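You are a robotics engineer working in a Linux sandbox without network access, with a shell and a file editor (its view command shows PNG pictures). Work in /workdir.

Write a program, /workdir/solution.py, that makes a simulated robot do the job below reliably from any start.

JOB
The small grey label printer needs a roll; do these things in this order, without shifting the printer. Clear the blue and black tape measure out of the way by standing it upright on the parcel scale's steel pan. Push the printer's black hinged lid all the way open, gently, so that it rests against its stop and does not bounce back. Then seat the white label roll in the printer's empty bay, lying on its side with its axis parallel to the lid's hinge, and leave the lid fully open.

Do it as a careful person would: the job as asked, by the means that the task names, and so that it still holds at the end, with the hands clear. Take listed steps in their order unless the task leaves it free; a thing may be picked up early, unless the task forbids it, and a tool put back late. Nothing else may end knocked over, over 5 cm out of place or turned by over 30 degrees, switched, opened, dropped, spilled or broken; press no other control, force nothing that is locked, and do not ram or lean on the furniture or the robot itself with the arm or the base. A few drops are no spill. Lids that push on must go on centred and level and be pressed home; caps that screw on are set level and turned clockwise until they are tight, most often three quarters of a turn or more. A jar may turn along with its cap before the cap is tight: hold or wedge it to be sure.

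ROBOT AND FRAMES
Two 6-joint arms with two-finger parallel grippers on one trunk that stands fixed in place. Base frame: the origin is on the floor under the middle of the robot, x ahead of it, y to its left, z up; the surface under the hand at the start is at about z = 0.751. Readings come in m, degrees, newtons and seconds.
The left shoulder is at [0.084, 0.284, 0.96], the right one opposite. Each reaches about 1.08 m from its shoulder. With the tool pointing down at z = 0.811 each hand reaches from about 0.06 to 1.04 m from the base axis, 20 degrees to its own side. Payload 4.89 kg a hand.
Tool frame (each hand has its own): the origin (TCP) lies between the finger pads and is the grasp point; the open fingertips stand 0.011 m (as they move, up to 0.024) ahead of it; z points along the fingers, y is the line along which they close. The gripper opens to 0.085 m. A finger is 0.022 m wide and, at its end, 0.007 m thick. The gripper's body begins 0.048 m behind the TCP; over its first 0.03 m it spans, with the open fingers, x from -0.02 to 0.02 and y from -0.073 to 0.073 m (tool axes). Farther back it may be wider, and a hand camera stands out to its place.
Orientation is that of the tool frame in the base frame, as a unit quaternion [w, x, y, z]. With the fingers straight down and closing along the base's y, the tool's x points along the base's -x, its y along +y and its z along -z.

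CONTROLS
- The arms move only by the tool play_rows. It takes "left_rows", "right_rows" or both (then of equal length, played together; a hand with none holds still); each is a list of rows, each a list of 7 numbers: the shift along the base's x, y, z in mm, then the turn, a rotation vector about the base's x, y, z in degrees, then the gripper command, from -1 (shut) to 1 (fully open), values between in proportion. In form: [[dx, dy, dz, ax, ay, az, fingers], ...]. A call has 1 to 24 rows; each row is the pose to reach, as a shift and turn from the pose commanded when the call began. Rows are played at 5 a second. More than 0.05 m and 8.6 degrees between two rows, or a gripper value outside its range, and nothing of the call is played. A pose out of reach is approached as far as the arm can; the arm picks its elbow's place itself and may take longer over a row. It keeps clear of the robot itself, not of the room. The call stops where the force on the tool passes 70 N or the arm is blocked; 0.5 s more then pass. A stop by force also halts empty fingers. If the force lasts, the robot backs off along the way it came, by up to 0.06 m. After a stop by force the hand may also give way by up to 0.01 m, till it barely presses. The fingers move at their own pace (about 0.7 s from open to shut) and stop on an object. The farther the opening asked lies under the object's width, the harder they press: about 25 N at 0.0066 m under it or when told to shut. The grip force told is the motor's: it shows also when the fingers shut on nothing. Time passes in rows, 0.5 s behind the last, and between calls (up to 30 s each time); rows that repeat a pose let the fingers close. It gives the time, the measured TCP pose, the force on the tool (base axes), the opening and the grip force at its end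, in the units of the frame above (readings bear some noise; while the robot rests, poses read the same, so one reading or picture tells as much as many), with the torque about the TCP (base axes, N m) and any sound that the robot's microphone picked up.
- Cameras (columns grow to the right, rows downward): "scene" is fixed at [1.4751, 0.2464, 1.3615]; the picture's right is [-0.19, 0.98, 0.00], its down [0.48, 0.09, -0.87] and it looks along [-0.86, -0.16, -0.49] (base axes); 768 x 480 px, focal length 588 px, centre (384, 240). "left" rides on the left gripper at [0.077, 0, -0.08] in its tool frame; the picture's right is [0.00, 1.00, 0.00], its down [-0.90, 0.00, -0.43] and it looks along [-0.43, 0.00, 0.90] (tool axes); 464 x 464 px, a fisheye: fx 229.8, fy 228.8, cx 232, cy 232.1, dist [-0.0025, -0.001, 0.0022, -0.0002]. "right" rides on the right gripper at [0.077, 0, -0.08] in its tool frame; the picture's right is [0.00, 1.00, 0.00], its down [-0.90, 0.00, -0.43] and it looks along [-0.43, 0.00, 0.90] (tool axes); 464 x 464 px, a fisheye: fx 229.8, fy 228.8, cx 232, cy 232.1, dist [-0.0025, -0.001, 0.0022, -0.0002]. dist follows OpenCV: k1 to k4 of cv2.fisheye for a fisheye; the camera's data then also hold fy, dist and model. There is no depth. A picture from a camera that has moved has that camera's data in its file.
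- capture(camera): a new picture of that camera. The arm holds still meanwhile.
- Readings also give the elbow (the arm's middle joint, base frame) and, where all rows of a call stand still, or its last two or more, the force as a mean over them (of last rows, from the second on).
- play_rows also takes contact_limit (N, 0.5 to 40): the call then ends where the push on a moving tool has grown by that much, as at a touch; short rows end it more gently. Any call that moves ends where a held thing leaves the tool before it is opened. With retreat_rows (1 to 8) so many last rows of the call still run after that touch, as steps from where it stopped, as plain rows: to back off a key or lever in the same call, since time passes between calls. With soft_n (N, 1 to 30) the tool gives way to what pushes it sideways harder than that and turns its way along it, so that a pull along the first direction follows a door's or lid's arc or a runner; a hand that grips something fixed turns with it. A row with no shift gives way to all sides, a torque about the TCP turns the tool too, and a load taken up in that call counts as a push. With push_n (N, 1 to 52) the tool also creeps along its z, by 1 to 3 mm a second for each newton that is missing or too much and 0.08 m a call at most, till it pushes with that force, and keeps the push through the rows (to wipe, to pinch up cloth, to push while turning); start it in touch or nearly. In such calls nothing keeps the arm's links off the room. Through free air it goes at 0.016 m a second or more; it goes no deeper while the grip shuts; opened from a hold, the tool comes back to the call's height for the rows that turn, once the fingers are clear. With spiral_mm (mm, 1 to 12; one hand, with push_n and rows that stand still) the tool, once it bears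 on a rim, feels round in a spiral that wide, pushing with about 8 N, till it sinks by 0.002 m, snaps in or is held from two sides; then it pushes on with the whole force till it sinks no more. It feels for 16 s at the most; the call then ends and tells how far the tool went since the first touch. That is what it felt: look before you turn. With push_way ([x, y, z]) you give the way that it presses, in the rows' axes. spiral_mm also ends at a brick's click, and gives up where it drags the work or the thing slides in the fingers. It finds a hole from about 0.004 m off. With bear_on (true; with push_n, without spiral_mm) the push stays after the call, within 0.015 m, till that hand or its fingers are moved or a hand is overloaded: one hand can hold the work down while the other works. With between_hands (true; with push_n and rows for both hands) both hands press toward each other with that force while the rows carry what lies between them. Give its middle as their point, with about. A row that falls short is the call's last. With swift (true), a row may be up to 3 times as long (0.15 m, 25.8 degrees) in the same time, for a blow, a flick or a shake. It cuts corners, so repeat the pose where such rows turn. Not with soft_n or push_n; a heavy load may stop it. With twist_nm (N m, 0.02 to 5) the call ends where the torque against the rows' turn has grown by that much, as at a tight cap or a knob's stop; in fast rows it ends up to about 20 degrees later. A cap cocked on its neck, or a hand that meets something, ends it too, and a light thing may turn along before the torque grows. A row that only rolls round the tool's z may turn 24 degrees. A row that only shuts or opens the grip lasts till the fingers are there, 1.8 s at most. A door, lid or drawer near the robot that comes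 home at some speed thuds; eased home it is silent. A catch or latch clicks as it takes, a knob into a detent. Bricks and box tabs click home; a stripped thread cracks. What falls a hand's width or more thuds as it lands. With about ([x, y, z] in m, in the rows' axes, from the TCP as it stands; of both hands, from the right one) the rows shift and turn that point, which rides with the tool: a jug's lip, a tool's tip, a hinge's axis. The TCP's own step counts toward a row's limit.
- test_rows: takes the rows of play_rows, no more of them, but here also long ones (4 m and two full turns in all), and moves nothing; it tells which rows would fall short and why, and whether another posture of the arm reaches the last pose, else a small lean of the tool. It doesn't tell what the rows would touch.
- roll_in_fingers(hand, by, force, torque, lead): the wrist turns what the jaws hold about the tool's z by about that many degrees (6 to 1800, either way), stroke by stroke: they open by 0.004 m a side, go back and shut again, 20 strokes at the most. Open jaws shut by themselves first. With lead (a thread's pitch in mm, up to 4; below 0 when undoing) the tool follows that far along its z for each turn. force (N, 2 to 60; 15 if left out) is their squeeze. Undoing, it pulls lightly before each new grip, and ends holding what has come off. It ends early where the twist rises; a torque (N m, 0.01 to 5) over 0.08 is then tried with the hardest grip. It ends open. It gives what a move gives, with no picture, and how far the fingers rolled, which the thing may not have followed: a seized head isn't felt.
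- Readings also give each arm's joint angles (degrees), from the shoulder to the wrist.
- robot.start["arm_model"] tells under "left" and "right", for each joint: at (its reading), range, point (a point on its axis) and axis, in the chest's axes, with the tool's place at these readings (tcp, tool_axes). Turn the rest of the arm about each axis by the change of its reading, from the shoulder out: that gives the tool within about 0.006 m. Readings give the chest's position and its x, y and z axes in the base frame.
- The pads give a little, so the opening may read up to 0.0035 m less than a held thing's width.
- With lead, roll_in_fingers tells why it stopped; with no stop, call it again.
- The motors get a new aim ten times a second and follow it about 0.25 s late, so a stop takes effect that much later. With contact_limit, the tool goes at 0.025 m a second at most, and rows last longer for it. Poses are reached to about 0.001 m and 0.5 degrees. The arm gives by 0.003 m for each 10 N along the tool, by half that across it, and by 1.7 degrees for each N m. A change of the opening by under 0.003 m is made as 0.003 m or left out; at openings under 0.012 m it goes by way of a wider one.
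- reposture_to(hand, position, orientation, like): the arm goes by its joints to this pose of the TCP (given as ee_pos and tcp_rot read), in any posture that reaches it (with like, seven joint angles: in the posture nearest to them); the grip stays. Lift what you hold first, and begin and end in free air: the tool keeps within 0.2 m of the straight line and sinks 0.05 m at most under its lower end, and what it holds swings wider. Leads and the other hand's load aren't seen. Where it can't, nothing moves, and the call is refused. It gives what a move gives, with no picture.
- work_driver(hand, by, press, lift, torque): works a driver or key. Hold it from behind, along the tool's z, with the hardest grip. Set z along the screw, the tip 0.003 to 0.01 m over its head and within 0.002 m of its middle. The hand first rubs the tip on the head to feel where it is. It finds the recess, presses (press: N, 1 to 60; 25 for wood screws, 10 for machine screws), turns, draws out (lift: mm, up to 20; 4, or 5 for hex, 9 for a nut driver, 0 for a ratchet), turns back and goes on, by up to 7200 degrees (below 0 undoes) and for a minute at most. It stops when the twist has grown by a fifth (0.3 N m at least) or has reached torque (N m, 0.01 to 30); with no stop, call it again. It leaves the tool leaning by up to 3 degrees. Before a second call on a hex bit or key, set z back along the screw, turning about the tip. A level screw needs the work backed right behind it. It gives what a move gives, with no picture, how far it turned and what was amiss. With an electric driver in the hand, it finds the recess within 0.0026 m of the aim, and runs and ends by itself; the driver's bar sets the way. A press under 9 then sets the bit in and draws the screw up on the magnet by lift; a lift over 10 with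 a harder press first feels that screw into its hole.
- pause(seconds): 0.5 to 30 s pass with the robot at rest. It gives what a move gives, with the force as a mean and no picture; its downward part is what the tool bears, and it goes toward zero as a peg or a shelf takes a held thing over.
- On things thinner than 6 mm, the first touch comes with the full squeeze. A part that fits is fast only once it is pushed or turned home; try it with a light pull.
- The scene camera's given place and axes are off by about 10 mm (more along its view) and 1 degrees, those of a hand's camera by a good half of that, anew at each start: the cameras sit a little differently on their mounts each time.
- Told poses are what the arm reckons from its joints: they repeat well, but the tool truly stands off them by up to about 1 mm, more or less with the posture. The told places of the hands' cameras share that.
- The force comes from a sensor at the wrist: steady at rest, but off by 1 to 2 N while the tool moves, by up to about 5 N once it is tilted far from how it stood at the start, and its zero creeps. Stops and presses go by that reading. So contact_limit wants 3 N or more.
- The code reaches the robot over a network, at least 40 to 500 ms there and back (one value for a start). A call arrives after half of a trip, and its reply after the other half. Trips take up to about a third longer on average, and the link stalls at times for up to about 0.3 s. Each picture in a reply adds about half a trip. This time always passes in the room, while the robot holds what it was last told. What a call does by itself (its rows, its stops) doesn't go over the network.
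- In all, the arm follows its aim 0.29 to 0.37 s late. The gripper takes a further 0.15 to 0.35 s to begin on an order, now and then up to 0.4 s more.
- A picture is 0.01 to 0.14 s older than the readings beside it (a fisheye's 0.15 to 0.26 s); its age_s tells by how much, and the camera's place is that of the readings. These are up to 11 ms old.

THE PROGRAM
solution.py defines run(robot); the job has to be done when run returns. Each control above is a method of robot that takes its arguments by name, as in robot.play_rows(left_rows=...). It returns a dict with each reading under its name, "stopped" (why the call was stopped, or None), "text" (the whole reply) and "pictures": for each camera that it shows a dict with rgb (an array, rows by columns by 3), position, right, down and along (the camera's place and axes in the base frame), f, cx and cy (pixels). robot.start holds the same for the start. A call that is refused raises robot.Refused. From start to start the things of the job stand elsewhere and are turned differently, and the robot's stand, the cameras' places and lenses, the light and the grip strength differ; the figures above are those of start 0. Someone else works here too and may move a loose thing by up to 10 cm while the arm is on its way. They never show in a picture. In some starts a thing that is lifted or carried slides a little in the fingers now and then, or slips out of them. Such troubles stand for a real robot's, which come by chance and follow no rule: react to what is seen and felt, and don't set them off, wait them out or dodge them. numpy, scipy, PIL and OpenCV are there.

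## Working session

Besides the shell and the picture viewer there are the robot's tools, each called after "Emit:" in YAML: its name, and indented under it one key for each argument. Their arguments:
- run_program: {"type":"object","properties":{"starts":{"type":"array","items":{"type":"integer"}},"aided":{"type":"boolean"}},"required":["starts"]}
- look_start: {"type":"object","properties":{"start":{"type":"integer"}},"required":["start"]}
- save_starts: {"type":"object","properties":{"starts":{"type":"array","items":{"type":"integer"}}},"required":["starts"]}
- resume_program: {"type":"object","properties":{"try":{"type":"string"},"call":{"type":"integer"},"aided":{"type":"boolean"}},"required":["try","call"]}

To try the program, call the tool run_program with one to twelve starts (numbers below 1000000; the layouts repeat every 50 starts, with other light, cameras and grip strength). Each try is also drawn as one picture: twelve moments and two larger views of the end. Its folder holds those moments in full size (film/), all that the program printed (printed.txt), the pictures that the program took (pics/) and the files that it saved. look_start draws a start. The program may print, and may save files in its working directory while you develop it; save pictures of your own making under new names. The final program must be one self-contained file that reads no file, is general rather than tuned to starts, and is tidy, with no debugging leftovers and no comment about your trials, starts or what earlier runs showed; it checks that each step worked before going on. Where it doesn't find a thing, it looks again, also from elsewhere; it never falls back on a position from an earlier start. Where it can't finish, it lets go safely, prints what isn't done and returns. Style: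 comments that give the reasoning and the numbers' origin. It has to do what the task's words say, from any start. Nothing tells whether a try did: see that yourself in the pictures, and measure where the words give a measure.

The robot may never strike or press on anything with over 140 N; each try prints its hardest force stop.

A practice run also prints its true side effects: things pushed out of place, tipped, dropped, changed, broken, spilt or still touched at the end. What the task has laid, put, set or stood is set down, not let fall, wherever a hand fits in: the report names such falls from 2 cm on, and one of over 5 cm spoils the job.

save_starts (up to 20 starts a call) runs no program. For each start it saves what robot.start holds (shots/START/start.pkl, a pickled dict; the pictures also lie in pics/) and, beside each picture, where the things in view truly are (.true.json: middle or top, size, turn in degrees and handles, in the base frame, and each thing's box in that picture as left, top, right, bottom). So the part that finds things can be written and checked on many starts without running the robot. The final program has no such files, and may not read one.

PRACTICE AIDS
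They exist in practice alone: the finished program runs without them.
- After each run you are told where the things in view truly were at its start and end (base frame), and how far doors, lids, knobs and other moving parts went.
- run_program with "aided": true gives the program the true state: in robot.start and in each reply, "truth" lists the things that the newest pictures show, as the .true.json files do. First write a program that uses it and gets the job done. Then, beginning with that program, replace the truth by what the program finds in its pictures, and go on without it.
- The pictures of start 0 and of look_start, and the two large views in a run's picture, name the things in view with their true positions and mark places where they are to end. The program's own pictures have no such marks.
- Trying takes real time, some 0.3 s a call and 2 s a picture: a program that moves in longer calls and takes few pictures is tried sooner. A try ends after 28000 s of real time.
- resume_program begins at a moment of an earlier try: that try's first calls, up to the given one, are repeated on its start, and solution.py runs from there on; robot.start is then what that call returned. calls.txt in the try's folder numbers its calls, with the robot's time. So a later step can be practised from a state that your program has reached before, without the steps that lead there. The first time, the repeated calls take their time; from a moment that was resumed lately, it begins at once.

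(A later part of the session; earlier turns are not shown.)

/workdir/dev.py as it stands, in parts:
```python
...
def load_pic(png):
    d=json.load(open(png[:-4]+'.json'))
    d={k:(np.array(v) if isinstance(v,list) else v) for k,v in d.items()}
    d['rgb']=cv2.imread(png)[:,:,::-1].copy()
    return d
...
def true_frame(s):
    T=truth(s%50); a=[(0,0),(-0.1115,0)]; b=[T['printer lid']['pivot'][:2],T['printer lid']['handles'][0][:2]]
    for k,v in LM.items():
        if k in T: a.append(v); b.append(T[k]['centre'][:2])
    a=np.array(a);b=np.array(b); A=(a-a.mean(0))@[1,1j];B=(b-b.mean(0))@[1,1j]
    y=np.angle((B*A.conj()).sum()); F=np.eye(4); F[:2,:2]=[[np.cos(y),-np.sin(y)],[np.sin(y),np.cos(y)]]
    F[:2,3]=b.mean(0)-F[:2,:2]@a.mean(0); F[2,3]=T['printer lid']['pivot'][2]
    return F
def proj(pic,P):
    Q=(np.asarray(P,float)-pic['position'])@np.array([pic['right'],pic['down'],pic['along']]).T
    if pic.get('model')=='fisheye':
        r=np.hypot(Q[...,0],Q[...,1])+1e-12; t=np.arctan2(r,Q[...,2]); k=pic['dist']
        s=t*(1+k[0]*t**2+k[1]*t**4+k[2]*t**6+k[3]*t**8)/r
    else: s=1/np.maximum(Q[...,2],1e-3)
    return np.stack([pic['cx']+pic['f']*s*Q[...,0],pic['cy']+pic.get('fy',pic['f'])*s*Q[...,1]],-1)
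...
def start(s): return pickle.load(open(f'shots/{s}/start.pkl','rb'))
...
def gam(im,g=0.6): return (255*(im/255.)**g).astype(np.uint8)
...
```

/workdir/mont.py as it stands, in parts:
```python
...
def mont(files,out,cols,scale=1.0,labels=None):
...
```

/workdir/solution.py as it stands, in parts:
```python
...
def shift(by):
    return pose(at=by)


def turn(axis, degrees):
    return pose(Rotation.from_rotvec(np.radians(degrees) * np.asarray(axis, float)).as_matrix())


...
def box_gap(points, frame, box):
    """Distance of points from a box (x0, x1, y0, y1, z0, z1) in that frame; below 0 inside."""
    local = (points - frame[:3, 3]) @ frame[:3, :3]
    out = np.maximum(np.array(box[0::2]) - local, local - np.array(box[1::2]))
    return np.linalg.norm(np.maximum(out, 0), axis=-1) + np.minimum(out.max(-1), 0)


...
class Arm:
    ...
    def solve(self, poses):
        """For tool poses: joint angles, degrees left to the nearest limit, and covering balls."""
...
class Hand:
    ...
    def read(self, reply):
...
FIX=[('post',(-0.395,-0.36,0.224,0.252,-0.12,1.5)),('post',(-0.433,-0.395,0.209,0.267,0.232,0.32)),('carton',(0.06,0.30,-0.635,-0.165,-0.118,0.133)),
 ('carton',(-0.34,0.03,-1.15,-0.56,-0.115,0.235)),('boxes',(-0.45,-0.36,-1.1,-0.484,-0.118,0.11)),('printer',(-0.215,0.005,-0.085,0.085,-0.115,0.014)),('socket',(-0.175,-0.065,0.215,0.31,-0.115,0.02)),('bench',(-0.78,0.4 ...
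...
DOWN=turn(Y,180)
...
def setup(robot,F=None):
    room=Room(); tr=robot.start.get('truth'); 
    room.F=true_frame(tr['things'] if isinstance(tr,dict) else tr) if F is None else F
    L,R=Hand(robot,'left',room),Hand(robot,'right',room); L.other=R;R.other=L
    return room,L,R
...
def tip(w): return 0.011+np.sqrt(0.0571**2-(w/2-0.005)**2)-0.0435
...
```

```bash
cd /workdir && cat src/x10.py; echo ------; cat src/x9.py; echo -----; cat src/x5.py; ls runs/016_start22 runs/016_start22/film; cat runs/016_start22/printed.txt | head -80
```

```text
def run(robot):
    room,L,R=setup(robot,F22); F0=F=room.F; h=L
    def endp(psi,b,ku,v=0.0):
        T=tip(0.06)+0.001; K=np.array([0.011,0.032,T])
        Rr=turn(Z,psi)@turn(Y,-b)@DOWN; k=apply(Rr,K); c=apply(Rr,(0,1,0))
        at=np.array([ku-k[0],0,0.0058-k[2]]); at[1]=-(at[0]+0.1115)*c[0]/c[1]
        return shift(at)@Rr,K,-Y,0.076
    def skew(phi,sw,sc,d):
        Rr=turn(Z,-phi)@turn(X,sw)@turn(Y,-sc)@turn(Z,90)@DOWN
        T=tip(0.01); w=0.008*np.cos(np.radians(phi))+d*np.sin(np.radians(phi))
        K=np.array([0.011,w/2+0.004,T]); E=np.array([-0.011,w/2,T-0.005])
        G=shift((-0.1155,-0.030+d,0))@Rr@shift(-E); G=shift((0,0,0.0058-apply(G,K)[2]))@G
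        return G,K,apply(turn(Z,-phi),X),0.024
    for name,(G,K,axis,op),pull,rock,n in [('skew',skew(24,10,3,0.007),2,16,5),('skew4',skew(24,10,3,0.004),0,16,5),('skew30',skew(30,12,2,0.005),1,16,3),('end8',endp(8,15,-0.129),0,18,5),('end12',endp(12,22,-0.129),0,16,5),('end12p',endp(12,22,-0.129),2,16,5),('end20',endp(20,24,-0.129),0,16,5)]:
        G=F@G
        h.travel(shift((0,0,0.04))@G,grip=jaws(op)); go(h,G,0.01); f0=h.feel(); h.set_grip(SHUT); out=[]
        def st():
            r=robot.capture(camera='left'); t=thing(r,'printer lid'); d=(np.array(t['pivot'])-F[:3,3])*1000; t['all']=r['truth']
            out.append('%.1f %s %s'%(t['now'],((h.force-f0)@F[:3,:3]).round(0),d.round(0))); return t
        st(); k=apply(G,K); up=shift((0,0,pull/1000)); h.play([up@G]*3); st()
        w=[up@shift(k)@turn(F[:3,:3]@axis,a)@shift(-k)@G for a in np.linspace(0,rock,n+1)[1:]]
        h.play(w+w[-1:]*2); t=st(); print(name,h.gap,*out,sep=' | ')
        if t['now']<1: h.play([h.pose]*2)
        h.set_grip(jaws(op)); go(h,shift((0,0,0.04))@h.aim); t=st(); print('   after',out[-1])
        if t['now']>0.5:
            P=F@shift((-0.095,-0.02,0.0055))@DOWN@shift((0,0,-tip(0)))
            h.travel(shift((0,0,0.04))@P,grip=SHUT); go(h,shift((0,0,-0.012))@P,0.004); go(h,shift((0,0,0.04))@P); t=st()
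        go(h,F@shift((-0.1,0,0.1))@turn(Y,-15)@DOWN); t=st(); F=true_frame([x for x in t['all'] if x['name'] in('printer lid','print button','printer switch')])
------
def run(robot):
    room,L,R=setup(robot); F=room.F; h=L
    R.travel(pose(DOWN[:3,:3],(0.42,-0.45,1.22)))
    room.extra=[('tape',(-0.08,-0.04,-0.04,0.04,0,0.075))]
    G=F@shift((-0.06,0,0.052))@turn(X,20)@turn(Z,90)@DOWN
    h.travel(G@shift((0,0,-0.06))); go(h,G,0.01); h.set_grip(SHUT); go(h,shift((0,0,0.04))@G); room.extra=[]
    pan=thing(robot.start,'scale platter').get('top',apply(F,(-0.15,-0.33,-0.057)))
    P=shift(np.array(pan)+(-0.03,0.04,0.034))@turn(Z,-110)@turn(X,20)@turn(Z,90)@DOWN; P=shift((0,0,0.012))@P
    h.travel(shift((0,0,0.12))@P); go(h,shift((0,0,0.008))@P); go(h,shift((0,0,-0.005))@P,0.001,contact_limit=3); h.set_grip(OPEN); go(h,shift((0,0,0.12))@P)
    def st(tag):
        t=thing(robot.capture(camera='left'),'printer lid'); d=(np.array(t.get('pivot',(0,0,0)))-F[:3,3])*1000
        print(tag,t.get('now'),((h.force-f0)@F[:3,:3]).round(1),d.round(0),h.gap,''.join(extra(h.reply))[:40])
    G=F@shift((-0.1115,-0.003,0.0075))@turn(X,10)@turn(Z,90)@DOWN@shift((-0.011,0,-tip(0.008)))
    h.travel(shift((0,0,0.04))@G,grip=jaws(0.022)); go(h,G,0.01); f0=h.feel(); h.set_grip(SHUT); out=[]
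    for z in range(2,14):
        h.play([shift((0,0,z/1000))@G]*3); t=thing(h.reply,'printer lid'); d=(np.array(t['pivot'])-F[:3,3])*1000
        out.append('%.1f(%.1f|%.0f)'%(t['now'],(h.force-f0)[2],d[2]))
        if t['now']>2.5: break
    print(h.reply['left_finger_force'],*out)
    if t['now']<1: go(h,G,0.002)
    h.set_grip(jaws(0.022)); go(h,shift((0,0,0.04))@h.aim); st('away')
    if t['now']<1: return
    T=tip(0.0); c=np.array([-0.011,-0.004,T])
    def S(a,v,n=-0.0028): return F@shift(apply(turn(Y,a),(-0.108,v,n)))@turn(Z,-30)@turn(X,45)@turn(Z,90)@DOWN@shift(-c)
    h.travel(shift((0,0,0.04))@S(0,-0.095),grip=SHUT); go(h,S(0,-0.09)); f0=h.feel()
    go(h,S(0,-0.078),0.0005,contact_limit=3); h.feel(); print(apply(inverse(F)@h.pose,c)); st('in')
    v=apply(inverse(F)@h.pose,c)[1]
    for a,dv in ((4,0),(10,0.003),(40,0.009),(80,0.016)):
        a0=locals().get('al',0); v0=locals().get('vl',0)
        w=[S(x,v+y) for x,y in np.linspace((a0,v0),(a,dv),int((a-a0)/2)+3)[1:]]; al,vl=a,dv
        m=h.room_left(w,('printer',)).min()
        if m<0: print('room',m); break
        h.play(w+w[-1:]*2); st('arc %d'%a)
-----
def run(robot):
    room,L,R=setup(robot,F39@shift((0.003,0,0))); F=room.F; h=L
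    room.extra=[('lid',(-0.006,0.04,-0.085,0.085,0,0.125))]
    C=shift([0.486, -0.029, 0.784])@turn(Z,-2)
    e=0.005; s=12
    hold=turn(Y,-s)@DOWN@shift((0,0,e-tip(0.08)))   # in roll frame (x = axis)
    G=C@hold
    h.travel(shift((0,0,0.07))@G,grip=OPEN); go(h,G,0.01); f0=h.feel(); h.set_grip(SHUT); rep(h)
    go(h,shift((0,0,0.05))@G,0.01); h.feel(); rep(h); lid(robot,'left')
    B=lambda z: F@shift((-0.0585,0,z))@turn(Y,-13)@turn(Z,90)@hold
    h.load=np.array([[0,0,0.008,0.06]])
    h.travel(shift((-0.015,0,0))@B(0.1)); lid(robot,'left'); h.load=np.zeros((0,4))
    go(h,B(0.02),0.01,touch=('printer','lid')); f0=h.feel()
    for z in np.arange(0.0,-0.016,-0.002):
        h.play([B(z)]*3); print(z.round(3),(h.force-f0)@F[:3,:3],h.gap)
        if np.linalg.norm(h.force-f0)>2.5: h.play([B(z+0.002)]*3); break
    lid(robot,'left'); h.set_grip(jaws(0.082)); rep(h); print(extra(h.reply)); lid(robot,'left')
    go(h,B(0.1),0.005,touch=('printer','lid'),contact_limit=4); rep(h); lid(robot,'left')
runs/016_start22:
calls.txt
film
film.png
pics
printed.txt
solution.py

runs/016_start22/film:
00_26s.png
01_37s.png
02_50s.png
03_68s.png
04_78s.png
05_90s.png
06_102s.png
07_118s.png
08_133s.png
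09_159s.png
10_179s.png
11_192s.png
skew | 0.0096 | -0.0 [-3.  1. -0.] [ 0. -0.  0.] | 0.0 [-3.  2. -4.] [ 0. -0.  0.] | 0.4 [ 0.  2. -8.] [ 1. -1.  1.]
   after -0.0 [-0.  0. -0.] [ 1. -1.  0.]
skew4 | 0.0 | -0.0 [-2.  1. -1.] [ 0. -0.  0.] | -0.0 [-2.  1. -0.] [ 0. -0.  0.] | -0.0 [ 1.  0. -1.] [2. 1. 0.]
   after -0.0 [ 0.  1. -1.] [2. 1. 0.]
skew30 | 0.0 | -0.0 [-1.  1.  1.] [0. 0. 0.] | -0.0 [-2.  1.  1.] [0. 0. 0.] | -0.0 [-0.  1. -0.] [2. 2. 0.]
   after -0.0 [ 0.  1. -0.] [2. 2. 0.]
end8 | 0.0608 | 0.0 [ 1. -1.  0.] [0. 0. 0.] | 0.0 [1. 1. 0.] [0. 0. 0.] | 1.3 [ 5.  2. -1.] [-1.  0.  2.]
   after 2.6 [0. 1. 0.] [0. 0. 0.]
end12 | 0.0605 | 0.0 [0. 1. 0.] [0. 1. 0.] | 0.0 [ 1. -1.  0.] [0. 1. 0.] | 1.3 [ 5. -2. -1.] [-2. -2.  2.]
   after 2.6 [0. 0. 0.] [-1. -2.  0.]
end12p | 0.06 | -0.0 [-1. -0. 10.] [ 1. -0.  0.] | -0.0 [-1. -1.  8.] [ 1. -0.  0.] | 0.6 [ 5. -3.  5.] [ 1. -1.  0.]
   after -0.0 [  2.  -0. -10.] [ 1. -1.  0.]
end20 | 0.0584 | -0.0 [-1. -1.  8.] [ 0. -0.  0.] | -0.0 [-1. -2.  8.] [ 0. -0.  0.] | 0.1 [ 3. -5.  5.] [ 0. -0.  0.]
   after -0.0 [  2.  -1. -14.] [ 0. -0.  0.]
```

```bash
cd /workdir && cat t9.py; echo ----; cat t3.py; echo ----; cat shots/0/pics/000_scene.true.json | head -150; cat mont.py
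```

```text
exec(open('src/a_geom.py').read()+open('src/b_see.py').read()+open('src/b_printer.py').read())
import dev,glob,pickle
m=pickle.load(open('v/cal39.pkl','rb'))[0]; print(m*1000)
V=[View(dev.load_pic(f),f,m) for f in sorted(glob.glob('runs/007_start39/pics/*_left.png'))]
F0=dev.true_frame(39)@shift((0.003,0,0));F=F0
for slack in (0.004,0.002):
    M=[printer_marks(v,F,slack) for v in V[:6]]
    def res(x):
        m[:]=x[:6]; G=F0@shift(x[6:9])@turn(Z,x[9]*100)
        return np.concatenate([printer_misses(v,G,k) for v,k in zip(V,M)]+[x[:6]/0.02])
    r=robust_fit(res,np.r_[m,np.zeros(4)]); x=r.x; res(x); F=F0@shift(x[6:9])@turn(Z,x[9]*100)
    print(len(r.fun),np.median(abs(r.fun)).round(2),x*1000)
pickle.dump((m,F),open('v/cal39b.pkl','wb'))

B=[(-0.122,-0.010,-0.075,0.075,-0.099,-0.005),(-0.091,-0.041,0.056,0.060,-0.099,-0.044),(-0.091,-0.041,-0.060,-0.056,-0.099,-0.044),(-0.108,-0.096,-0.048,0.048,-0.099,-0.083),(-0.036,-0.024,-0.048,0.048,-0.099,-0.083)]
ims=[]
for k in (0,1,4):
    im=dev.vdraw(V[k],F,B,3,g=0.5); c=(V[k].project(apply(F,(-0.063,0,-0.03)))*3).astype(int)
    y0=max(c[1]-260,0); ims.append(im[y0:y0+520,c[0]-330:c[0]+330])
dev.mont(ims,'v/a.png',3)
B=[(-0.395,-0.365,0.225,0.255,-0.115,0.5),(-0.432,-0.395,0.208,0.268,0.23,0.32)]
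ims=[dev.vdraw(V[k],F,B,3,g=0.7)[150:1300,x:x+500] for k,x in ((6,400),(7,700),(8,400))]
dev.mont(ims,'v/b.png',3)
----
exec(open('solution.py').read())
import dev,time
class Rb: pass
for s in range(40):
    r=Rb(); r.start=dev.start(s); room,L,R=setup(r,dev.true_frame(s)); F=room.F
    if s in(13,19): continue
    R.pose=pose(DOWN[:3,:3],(0.42,-0.45,1.22))
    def m(P):
        q,sp,c,rad=L.arm.solve(P); 
        g=[min((box_gap(ci,F,b)-rad).min() for n,b in FIX[:2]) for ci in c]
        return ' '.join('%3.0f/%2.0f'%(1000*a,b) for a,b in zip(g,sp))
    def P(a,b,y=0): return F@shift(apply(turn(Y,a),(-0.114,0,0.007)))@turn(Z,y)@turn(Y,b)@DOWN@shift((-0.0,0,-tip(0.06)))
    print('%2d'%s,'pry',m([P(0,b) for b in(-5,-15,-25,-35)]),'| yaw',m([P(0,-25,y) for y in(10,)]),'| 35',m([P(35,b,y) for b,y in((-20,0),(-35,0),(-35,10))]),'| 70',m([P(70,b,y) for b,y in((-15,0),(-25,0),(-35,0),(-25,10))]))
----
{"time_s": 0.0, "things": [{"name": "tape measure", "centre": [0.889, 0.233, 0.908], "size": [0.072, 0.032, 0.067], "yaw": -88.0, "tilt": 1, "foot_top_z": [0.874, 0.942], "box": [424, 295, 485, 355]}, {"name": "scale platter", "top": [0.848, -0.099, 0.812], "size": [0.37, 0.26], "yaw": -88.0}, {"name": "printer lid", "centre": [0.888, 0.233, 0.869], "handles": [[0.838, 0.231, 0.883]], "moves": "turns", "axis": [-0.04, 1.0, 0.0], "pivot": [0.949, 0.235, 0.869], "now": -0.0, "shut_open": [0.0, 100.0], "box": [380, 312, 525, 392]}, {"name": "label roll", "centre": [0.359, 0.141, 0.791], "size": [0.1, 0.08, 0.08], "yaw": 122.0, "tilt": 0, "foot_top_z": [0.751, 0.831], "box": [399, 187, 458, 232]}, {"name": "bench lamp switch", "centre": [0.506, 0.455, 1.144], "moves": "turns", "axis": [-0.04, 1.0, 0.0], "pivot": [0.508, 0.456, 1.144], "now": 8.0, "shut_open": [-8.0, 8.0]}, {"name":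 "daylight lamp box", "centre": [0.565, -0.32, 0.864], "size": [0.108, 0.072, 0.226], "yaw": -88.0, "tilt": 0, "foot_top_z": [0.751, 0.977], "box": [123, 138, 215, 265]}, {"name": "short carton flap", "centre": [0.818, -0.366, 1.048], "handles": [[0.817, -0.34, 1.092]], "moves": "turns", "axis": [-1.0, -0.04, 0.0], "pivot": [0.819, -0.395, 0.997], "now": 120.0, "shut_open": [0.0, 120.0], "box": [0, 100, 87, 206]}, {"name": "tare button", "centre": [0.686, -0.167, 0.799], "handles": [[0.686, -0.167, 0.802]], "moves": "slides", "axis": [0.0, 0.0, -1.0], "now": -0.0, "shut_open": [0.0, 0.003], "box": [217, 270, 237, 280]}, {"name": "scale switch", "centre": [0.689, -0.233, 0.799], "moves": "turns", "axis": [1.0, 0.04, 0.0], "pivot": [0.689, -0.232, 0.798], "now": 8.0, "shut_open": [-8.0, 8.0], "box": [182, 267, 201, 276]}, {"name": "cleaning rag", "centre": [0.385, 0.334, 0.752], "corners": [[0.526, 0.292, 0.751], [0.501, 0.419, 0.752], [0.244, 0.375, 0.751], [0.269, 0.247, 0.751]], "top_z": 0.758, "own_corners": [[0.244, 0.375, 0.751], [0.245, 0.372, 0.753], [0.501, 0.417, 0.753], [0.501, 0.419, 0.752]], "lies_open": 0.52, "box": [479, 210, 566, 275]}, {"name": "daylight lamp box", "centre": [0.569, -0.455, 0.864], "size": [0.108, 0.072, 0.226], "yaw": -83.0, "tilt": 0, "foot_top_z": [0.751, 0.977], "box": [71, 134, 145, 258]}]}import sys,cv2,numpy as np
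def mont(files,out,cols,scale=1.0,labels=None):
    ims=[cv2.imread(f) if isinstance(f,str) else f for f in files]
    ims=[cv2.resize(i,None,fx=scale,fy=scale,interpolation=cv2.INTER_AREA if scale<1 else cv2.INTER_CUBIC) for i in ims]
    h=max(i.shape[0] for i in ims);w=max(i.shape[1] for i in ims)
    rows=(len(ims)+cols-1)//cols
    M=np.zeros((rows*h,cols*w,3),np.uint8)
    for k,i in enumerate(ims):
        i=i.copy()
        if labels: cv2.putText(i,str(labels[k]),(4,18),0,0.6,(0,255,255),2)
        M[(k//cols)*h:(k//cols)*h+i.shape[0],(k%cols)*w:(k%cols)*w+i.shape[1]]=i
    cv2.imwrite(out,M)
```

View /workdir/start0/pics/000_scene.png

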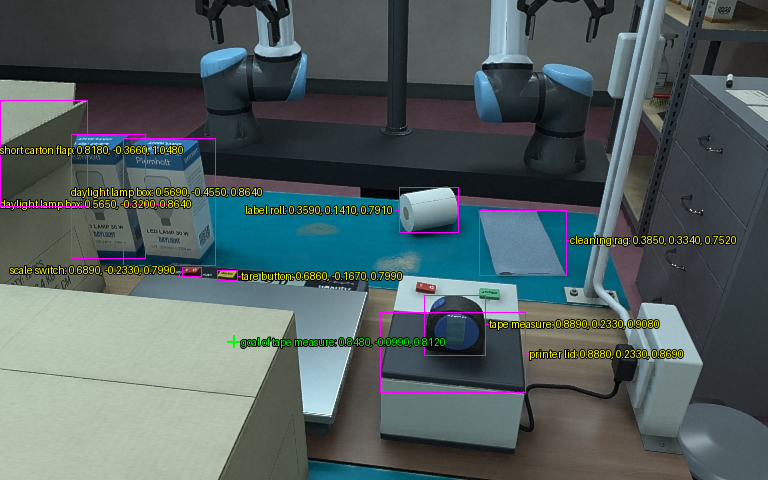

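View /workdir/runs/016_start22/film.png

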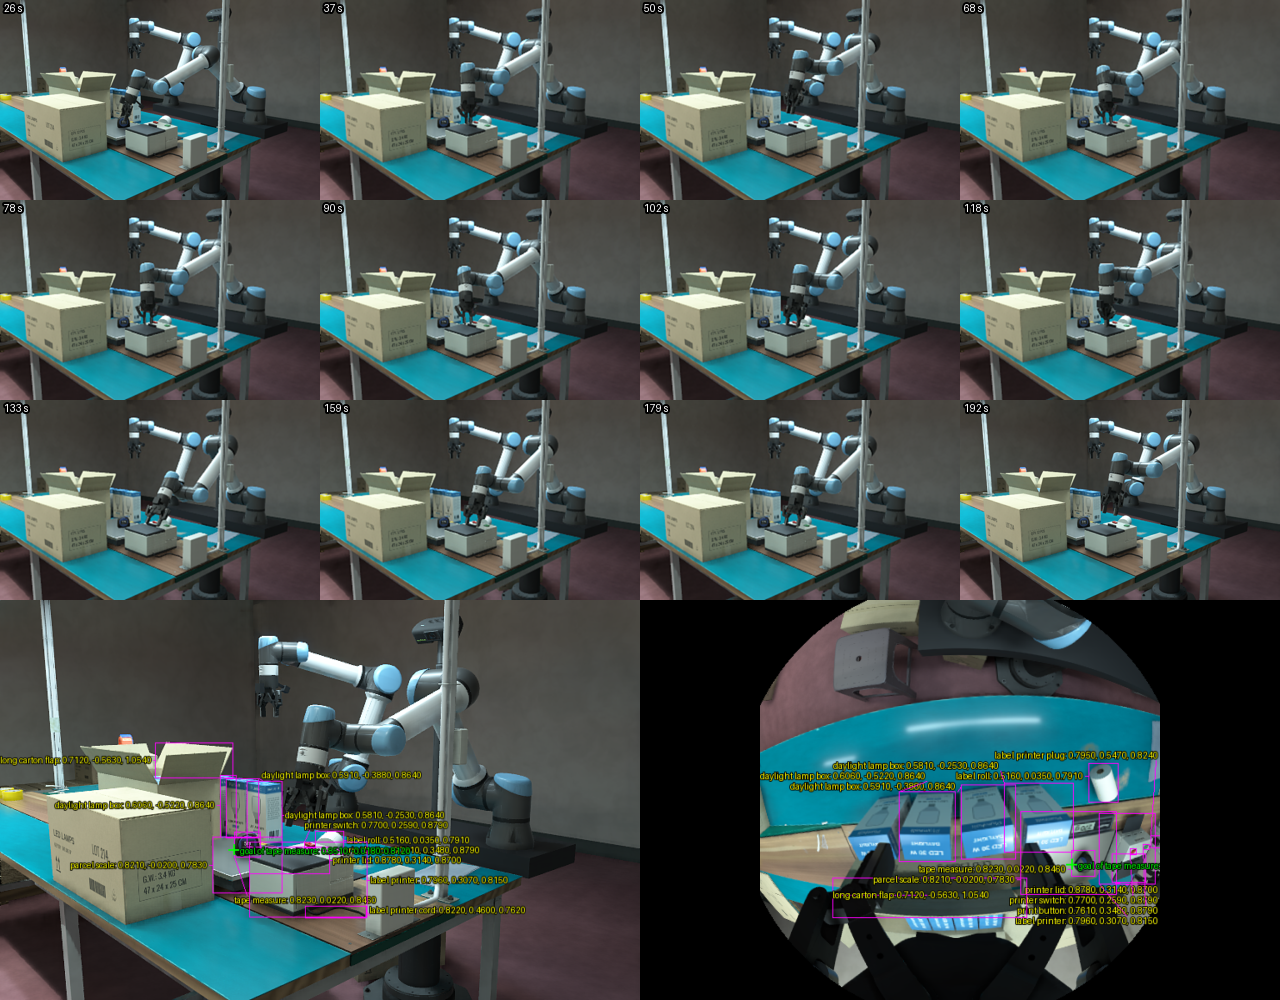

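```bash
cd /workdir && head -30 runs/016_start22/calls.txt | cut -c1-200; ls runs/011_start22 runs/015_start22
```

```text
1 3.0 s play_rows
2 8.3 s play_rows
3 10.6 s play_rows
4 13.0 s play_rows
5 14.5 s play_rows
6 19.6 s play_rows
7 21.7 s play_rows
8 23.2 s play_rows
9 25.8 s play_rows
10 27.9 s play_rows
11 32.0 s play_rows
12 33.9 s play_rows
13 35.1 s pause
14 37.2 s play_rows
15 37.5 s capture
16 39.1 s play_rows
17 39.4 s capture
18 41.8 s play_rows
19 42.0 s capture
20 43.5 s play_rows
21 45.5 s play_rows
22 47.0 s play_rows
23 47.3 s capture
24 50.3 s play_rows
25 50.5 s capture
26 54.0 s play_rows
27 55.8 s play_rows
28 57.1 s pause
29 59.4 s play_rows
30 59.6 s capture
runs/011_start22:
calls.txt
film
film.png
pics
printed.txt
solution.py

runs/015_start22:
calls.txt
film
film.png
pics
printed.txt
solution.py
```

```bash
cd /workdir && python3 -c "
import cv2,dev,glob
fs=sorted(glob.glob('runs/011_start22/film/*'))[:1]+['runs/016_start22/film/00_26s.png','runs/016_start22/film/11_192s.png']
ims=[cv2.imread(f) for f in fs]; print(ims[0].shape,fs)
dev.mont([i[100:330,40:340] for i in ims],'v/a.png',3,1.6)
import json
for s in range(40):
  for c in ['scene','left','right']:
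    for t in json.load(open(f'shots/{s}/pics/000_{c}.true.json'))['things']:
        if 'flap' in t['name'] and t['now']<100: print(s,c,t)
" | cut -c1-300 | head
```

```text
(400, 640, 3) ['runs/011_start22/film/00_0s.png', 'runs/016_start22/film/00_26s.png', 'runs/016_start22/film/11_192s.png']
13 scene {'name': 'long carton flap', 'centre': [0.697, 0.435, 0.993], 'handles': [[0.738, 0.402, 0.993]], 'moves': 'turns', 'axis': [-0.62, -0.79, 0.0], 'pivot': [0.651, 0.471, 0.994], 'now': -0.2, 'shut_open': [0.0, 120.0], 'box': [371, 106, 569, 147]}
13 scene {'name': 'long carton flap', 'centre': [0.791, 0.361, 0.993], 'handles': [[0.749, 0.394, 0.993]], 'moves': 'turns', 'axis': [0.62, 0.79, 0.0], 'pivot': [0.837, 0.325, 0.994], 'now': -0.2, 'shut_open': [0.0, 120.0], 'box': [396, 117, 607, 165]}
13 left {'name': 'long carton flap', 'centre': [0.697, 0.435, 0.993], 'handles': [[0.738, 0.402, 0.993]], 'moves': 'turns', 'axis': [-0.62, -0.79, 0.0], 'pivot': [0.651, 0.471, 0.994], 'now': -0.2, 'shut_open': [0.0, 120.0], 'box': [254, 175, 436, 354]}
13 left {'name': 'long carton flap', 'centre': [0.791, 0.361, 0.993], 'handles': [[0.749, 0.394, 0.993]], 'moves': 'turns', 'axis': [0.62, 0.79, 0.0], 'pivot': [0.837, 0.325, 0.994], 'now': -0.2, 'shut_open': [0.0, 120.0], 'box': [205, 243, 388, 385]}
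13 right {'name': 'long carton flap', 'centre': [0.697, 0.435, 0.993], 'handles': [[0.738, 0.402, 0.993]], 'moves': 'turns', 'axis': [-0.62, -0.79, 0.0], 'pivot': [0.651, 0.471, 0.994], 'now': -0.2, 'shut_open': [0.0, 120.0], 'box': [439, 205, 492, 333]}
13 right {'name': 'long carton flap', 'centre': [0.791, 0.361, 0.993], 'handles': [[0.749, 0.394, 0.993]], 'moves': 'turns', 'axis': [0.62, 0.79, 0.0], 'pivot': [0.837, 0.325, 0.994], 'now': -0.2, 'shut_open': [0.0, 120.0], 'box': [399, 247, 479, 361]}
19 scene {'name': 'long carton flap', 'centre': [0.73, 0.462, 0.998], 'handles': [[0.771, 0.429, 0.998]], 'moves': 'turns', 'axis': [-0.63, -0.78, 0.0], 'pivot': [0.684, 0.499, 0.999], 'now': -0.2, 'shut_open': [0.0, 120.0], 'box': [590, 214, 768, 287]}
19 scene {'name': 'long carton flap', 'centre': [0.822, 0.387, 0.998], 'handles': [[0.782, 0.42, 0.998]], 'moves': 'turns', 'axis': [0.63, 0.78, 0.0], 'pivot': [0.868, 0.35, 0.999], 'now': -0.2, 'shut_open': [0.0, 120.0], 'box': [533, 225, 768, 319]}
19 left {'name': 'long carton flap', 'centre': [0.73, 0.462, 0.998], 'handles': [[0.771, 0.429, 0.998]], 'moves': 'turns', 'axis': [-0.63, -0.78, 0.0], 'pivot': [0.684, 0.499, 0.999], 'now': -0.2, 'shut_open': [0.0, 120.0], 'box': [223, 233, 423, 372]}
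```

View /workdir/v/a.png

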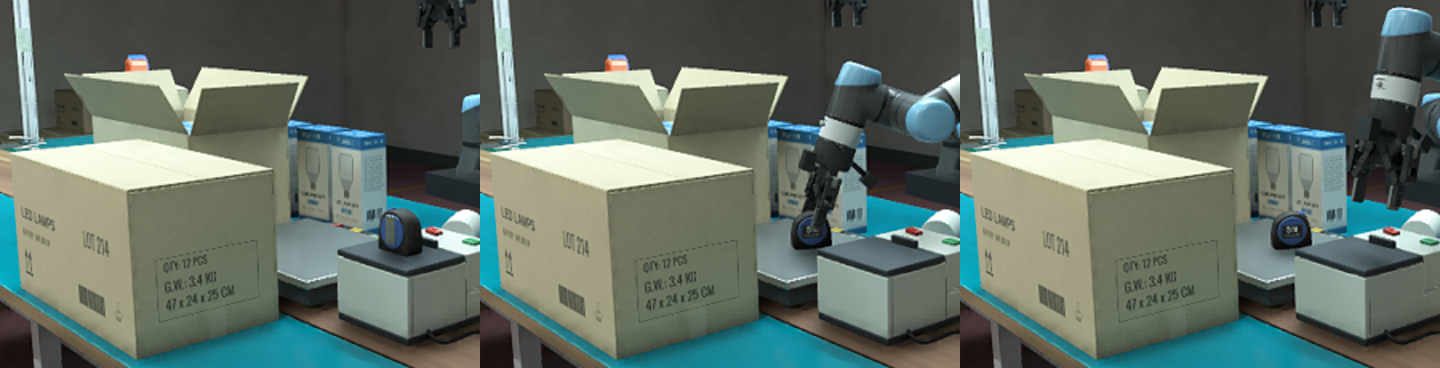

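```bash
cd /workdir && cat > t11.py <<'E'
exec(open('solution.py').read())
import dev,time
class Rb: pass
def endp(psi,b,lean,ku=-0.128):
    T=tip(0.06)+0.001
    Rr=turn(Z,psi)@turn(X,lean)@turn(Y,-b)@DOWN
    return shift((-0.117,0,0.008))@Rr@shift((0,0,-T))
V=[(0,0,0),(0,17,0),(0,32,0),(8,15,0),(8,32,0),(12,22,0),(12,39,0),(0,0,6),(0,17,6),(0,8,6),(0,25,6),(6,15,4),(6,32,4)]
print('  ',*['%7s'%('%d,%d,%d'%v) for v in V])
for s in range(40):
    r=Rb(); r.start=dev.start(s); room,L,R=setup(r,dev.true_frame(s)); F=room.F
    A=L.arm
    def m(P):
        q,sp,c,rad=A.solve(P); 
        g=[min((box_gap(ci,F,b)-rad).min() for n,b in FIX[:2]) for ci in c]
        return ' '.join('%3.0f/%3.0f'%(1000*a,b) for a,b in zip(g,sp))
    if s in (13,19):
        for A in (L.arm,R.arm): print('%2d'%s,m([F@endp(*v) for v in V]))
    else: print('%2d'%s,m([F@endp(*v) for v in V]),F[:2,3].round(2),np.degrees(np.arctan2(F[1,0],F[0,0])).round(0))
E
python3 t11.py
```

```text
     0,0,0  0,17,0  0,32,0  8,15,0  8,32,0 12,22,0 12,39,0   0,0,6  0,17,6   0,8,6  0,25,6  6,15,4  6,32,4
 0   7/ 58   9/ 68  15/ 66  14/ 66  28/ 61  24/ 62  40/ 56  21/ 56  25/ 62  24/ 63  28/ 61  24/ 62  34/ 58 [0.95 0.24] 2.0
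 1  23/ 65  21/ 69  24/ 67  27/ 67  37/ 62  34/ 63  49/ 57  38/ 63  37/ 62  38/ 63  38/ 62  36/ 63  44/ 59 [0.93 0.26] 2.0
 2   6/ 61   6/ 68  12/ 66  12/ 66  25/ 61  20/ 62  38/ 55  19/ 59  22/ 61  22/ 63  25/ 60  21/ 62  31/ 58 [0.92 0.16] -2.0
 3   9/ 57  11/ 68  16/ 66  16/ 66  29/ 61  26/ 62  42/ 56  22/ 55  27/ 62  26/ 63  30/ 61  26/ 63  36/ 58 [0.94 0.18] -2.0
 4 -35/ 35 -23/ 60 -12/ 62 -18/ 56   0/ 57  -7/ 60  15/ 52 -17/ 30  -7/ 57 -14/ 45  -1/ 58 -10/ 54   6/ 55 [1.   0.18] 5.0
 5  -5/ 28   3/ 57  10/ 65   7/ 53  23/ 60  18/ 60  37/ 55  11/ 24  19/ 55  15/ 41  23/ 60  17/ 51  30/ 58 [0.98 0.06] -7.0
 6  15/ 60  15/ 68  20/ 67  20/ 66  33/ 62  30/ 63  45/ 57  29/ 58  31/ 62  31/ 63  33/ 61  30/ 63  40/ 59 [0.94 0.2 ] -1.0
 7   3/ 67  -2/ 67   1/ 64   4/ 65  13/ 59   9/ 61  26/ 53  15/ 64  13/ 61  16/ 63  13/ 59  13/ 62  19/ 56 [0.9 0.2] 2.0
 8   9/ 68   4/ 67   6/ 65  10/ 66  19/ 60  15/ 62  31/ 54  22/ 64  19/ 61  22/ 63  18/ 60  19/ 62  25/ 57 [0.91 0.22] 3.0
 9  23/ 63  22/ 69  26/ 68  28/ 67  39/ 62  36/ 63  51/ 58  39/ 61  38/ 62  39/ 63  40/ 62  37/ 63  46/ 60 [0.93 0.22] -1.0
10  -6/ 42   1/ 65   8/ 65   6/ 62  21/ 60  17/ 62  35/ 55   9/ 38  17/ 61  14/ 51  21/ 60  16/ 60  28/ 57 [1.01 0.28] 7.0
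11   1/ 62   0/ 67   7/ 65   6/ 66  19/ 60  14/ 62  32/ 54  14/ 60  17/ 61  16/ 63  19/ 60  15/ 62  26/ 57 [0.93 0.25] 5.0
12  19/ 51  23/ 69  27/ 68  29/ 67  41/ 63  38/ 64  53/ 58  36/ 49  41/ 63  38/ 60  42/ 62  38/ 63  48/ 60 [0.96 0.15] -5.0
13 248/  4 232/ -2 200/ -2 247/ -4 220/ -4 240/ -3 224/ -3 258/  6 240/ -2 249/  6 233/ -2 250/ -2 231/ -2
13 149/ 48  87/ 42  40/ 36  98/ 36  53/ 29  80/ 29  57/ 22 155/ 49  97/ 44 127/ 47  73/ 41 104/ 39  62/ 33
14  -0/ 66  -5/ 67  -1/ 64   2/ 65  12/ 59   7/ 61  25/ 53  12/ 64  11/ 61  13/ 62  11/ 59  10/ 62  18/ 56 [0.91 0.19] 2.0
15   4/ 64   2/ 67   8/ 65   8/ 66  20/ 60  15/ 62  33/ 55  18/ 62  18/ 61  19/ 63  20/ 60  17/ 62  26/ 57 [0.91 0.19] 1.0
16   1/ 58   3/ 68  10/ 65   9/ 66  23/ 60  18/ 62  36/ 55  14/ 56  20/ 61  18/ 63  23/ 60  18/ 62  29/ 58 [0.94 0.19] 1.0
17  13/ 70   8/ 68  11/ 64  14/ 66  23/ 60  19/ 62  35/ 55  26/ 64  23/ 61  26/ 63  23/ 60  23/ 62  30/ 58 [0.9  0.22] 2.0
18 -10/ 45  -2/ 66   6/ 65   3/ 64  19/ 60  14/ 62  32/ 54   5/ 42  15/ 61  10/ 54  18/ 60  12/ 62  25/ 57 [0.95 0.08] -5.0
19 248/  8 232/ -2 200/ -2 247/ -2 220/ -2 240/ -4 224/ -4 258/ 10 240/ -2 249/ 10 233/ -2 250/ -2 231/ -2
19 142/ 51  81/ 45  36/ 38  92/ 38  50/ 31  76/ 32  57/ 14 150/ 52  93/ 44 122/ 50  69/ 38 100/ 42  60/ 28
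20  -4/ 59  -3/ 67   5/ 64   3/ 65  17/ 59  11/ 61  30/ 54   9/ 57  13/ 61  12/ 63  16/ 60  11/ 62  23/ 57 [0.95 0.26] 6.0
21  28/ 69  26/ 69  29/ 64  32/ 67  42/ 63  40/ 64  54/ 58  44/ 64  42/ 63  44/ 63  43/ 62  41/ 63  49/ 60 [0.91 0.28] 2.0
22  25/ 66  24/ 69  27/ 67  30/ 67  40/ 63  38/ 63  52/ 58  41/ 64  40/ 63  41/ 63  42/ 62  39/ 63  47/ 60 [0.94 0.32] 5.0
23   1/ 52   7/ 68  13/ 66  12/ 66  26/ 61  22/ 62  39/ 56  16/ 49  23/ 62  20/ 60  26/ 60  21/ 62  33/ 58 [0.98 0.27] 5.0
24  -3/ 62  -5/ 67   1/ 64   1/ 65  13/ 59   8/ 61  26/ 53   9/ 59  11/ 61  11/ 63  12/ 59   9/ 62  20/ 56 [0.93 0.23] 4.0
25   1/ 48   8/ 68  14/ 66  12/ 66  26/ 61  22/ 62  40/ 56  16/ 46  24/ 62  20/ 57  27/ 61  22/ 62  34/ 58 [0.99 0.29] 6.0
26  23/ 58  24/ 69  28/ 68  30/ 67  41/ 63  39/ 64  54/ 58  38/ 56  41/ 63  40/ 63  43/ 62  39/ 63  48/ 60 [0.94 0.18] -4.0
27  -8/ 60  -8/ 67  -0/ 64  -2/ 65  11/ 59   6/ 61  25/ 53   3/ 58   7/ 61   6/ 62  10/ 59   6/ 62  18/ 56 [0.91 0.14] -1.0
28   8/ 67   5/ 68  10/ 65  11/ 66  22/ 60  18/ 62  35/ 55  22/ 64  21/ 61  22/ 63  22/ 60  20/ 62  29/ 57 [0.91 0.23] 3.0
29   9/ 26  14/ 56  20/ 64  20/ 52  34/ 62  30/ 60  47/ 57  26/ 22  32/ 54  28/ 40  34/ 61  30/ 51  41/ 59 [1.01 0.11] -6.0
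30  -1/ 48   5/ 68  12/ 65  10/ 66  25/ 61  20/ 62  38/ 55  13/ 45  21/ 61  18/ 57  25/ 60  20/ 62  32/ 58 [0.96 0.15] -2.0
31  -4/ 62  -6/ 67  -0/ 64   0/ 65  12/ 59   7/ 61  25/ 53   8/ 60  10/ 61  11/ 63  11/ 59   9/ 62  18/ 56 [0.94 0.25] 6.0
32  15/ 48  20/ 69  24/ 67  26/ 67  38/ 62  35/ 63  50/ 57  32/ 46  37/ 62  34/ 58  39/ 62  35/ 63  45/ 60 [0.97 0.16] -4.0
33  16/ 57  19/ 69  23/ 67  24/ 67  36/ 62  33/ 63  49/ 57  31/ 55  35/ 62  33/ 63  38/ 62  33/ 63  43/ 59 [0.95 0.24] 1.0
34 -17/ 39  -8/ 63   0/ 64  -3/ 60  14/ 59   8/ 61  27/ 54  -2/ 36   8/ 61   3/ 49  13/ 59   6/ 58  20/ 56 [0.96 0.07] -5.0
35  12/ 24  17/ 55  22/ 64  23/ 51  36/ 62  33/ 59  49/ 57  29/ 19  35/ 53  32/ 39  37/ 61  33/ 50  43/ 59 [1.01 0.11] -6.0
36  13/ 61  14/ 68  18/ 66  19/ 66  31/ 61  28/ 63  44/ 56  27/ 59  29/ 62  29/ 63  32/ 61  28/ 63  38/ 59 [0.94 0.24] 2.0
37  -5/ 51   1/ 67   8/ 65   6/ 66  21/ 60  16/ 62  34/ 55   9/ 48  17/ 61  14/ 59  21/ 60  15/ 62  28/ 57 [0.94 0.11] -4.0
38  11/ 58  14/ 68  19/ 67  19/ 66  32/ 62  29/ 63  45/ 56  26/ 55  30/ 62  28/ 63  33/ 61  29/ 63  39/ 59 [0.94 0.18] -2.0
39  31/ 60  31/ 69  33/ 69  37/ 67  47/ 64  45/ 64  59/ 59  46/ 58  48/ 63  48/ 64  49/ 63  46/ 64  54/ 61 [0.95 0.24] -1.0
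```

```bash
cd /workdir && python3 -c "
import dev,glob,cv2,numpy as np
s=dev.start(0); print(s['arm_model']['left']['range'],s['arm_model']['right']['range'])
fs=sorted(glob.glob('runs/004_start39/pics/*_left.png')); print(len(fs))
F=dev.true_frame(39); ims=[]
for f in fs[1:13]:
    p=dev.load_pic(f); c=dev.proj(p,F[:3,:3]@[-0.06,0,0.04]+F[:3,3]).astype(int)
    im=np.pad(p['rgb'][:,:,::-1],((80,80),(80,80),(0,0)))
    if (c>0).all() and (c<464).all(): ims.append(dev.gam(im[c[1]+10:c[1]+150,c[0]+10:c[0]+150],0.7))
dev.mont(ims,'v/a.png',5,2.2)
"
```

```text
[[-170.0, 170.0], [-95.0, 112.0], [0.0, 0.0], [2.0, 164.0], [-66.0, 273.0], [-170.0, 170.0], [-175.0, 175.0]] [[-170.0, 170.0], [-95.0, 112.0], [0.0, 0.0], [2.0, 164.0], [-66.0, 273.0], [-170.0, 170.0], [-175.0, 175.0]]
11
```

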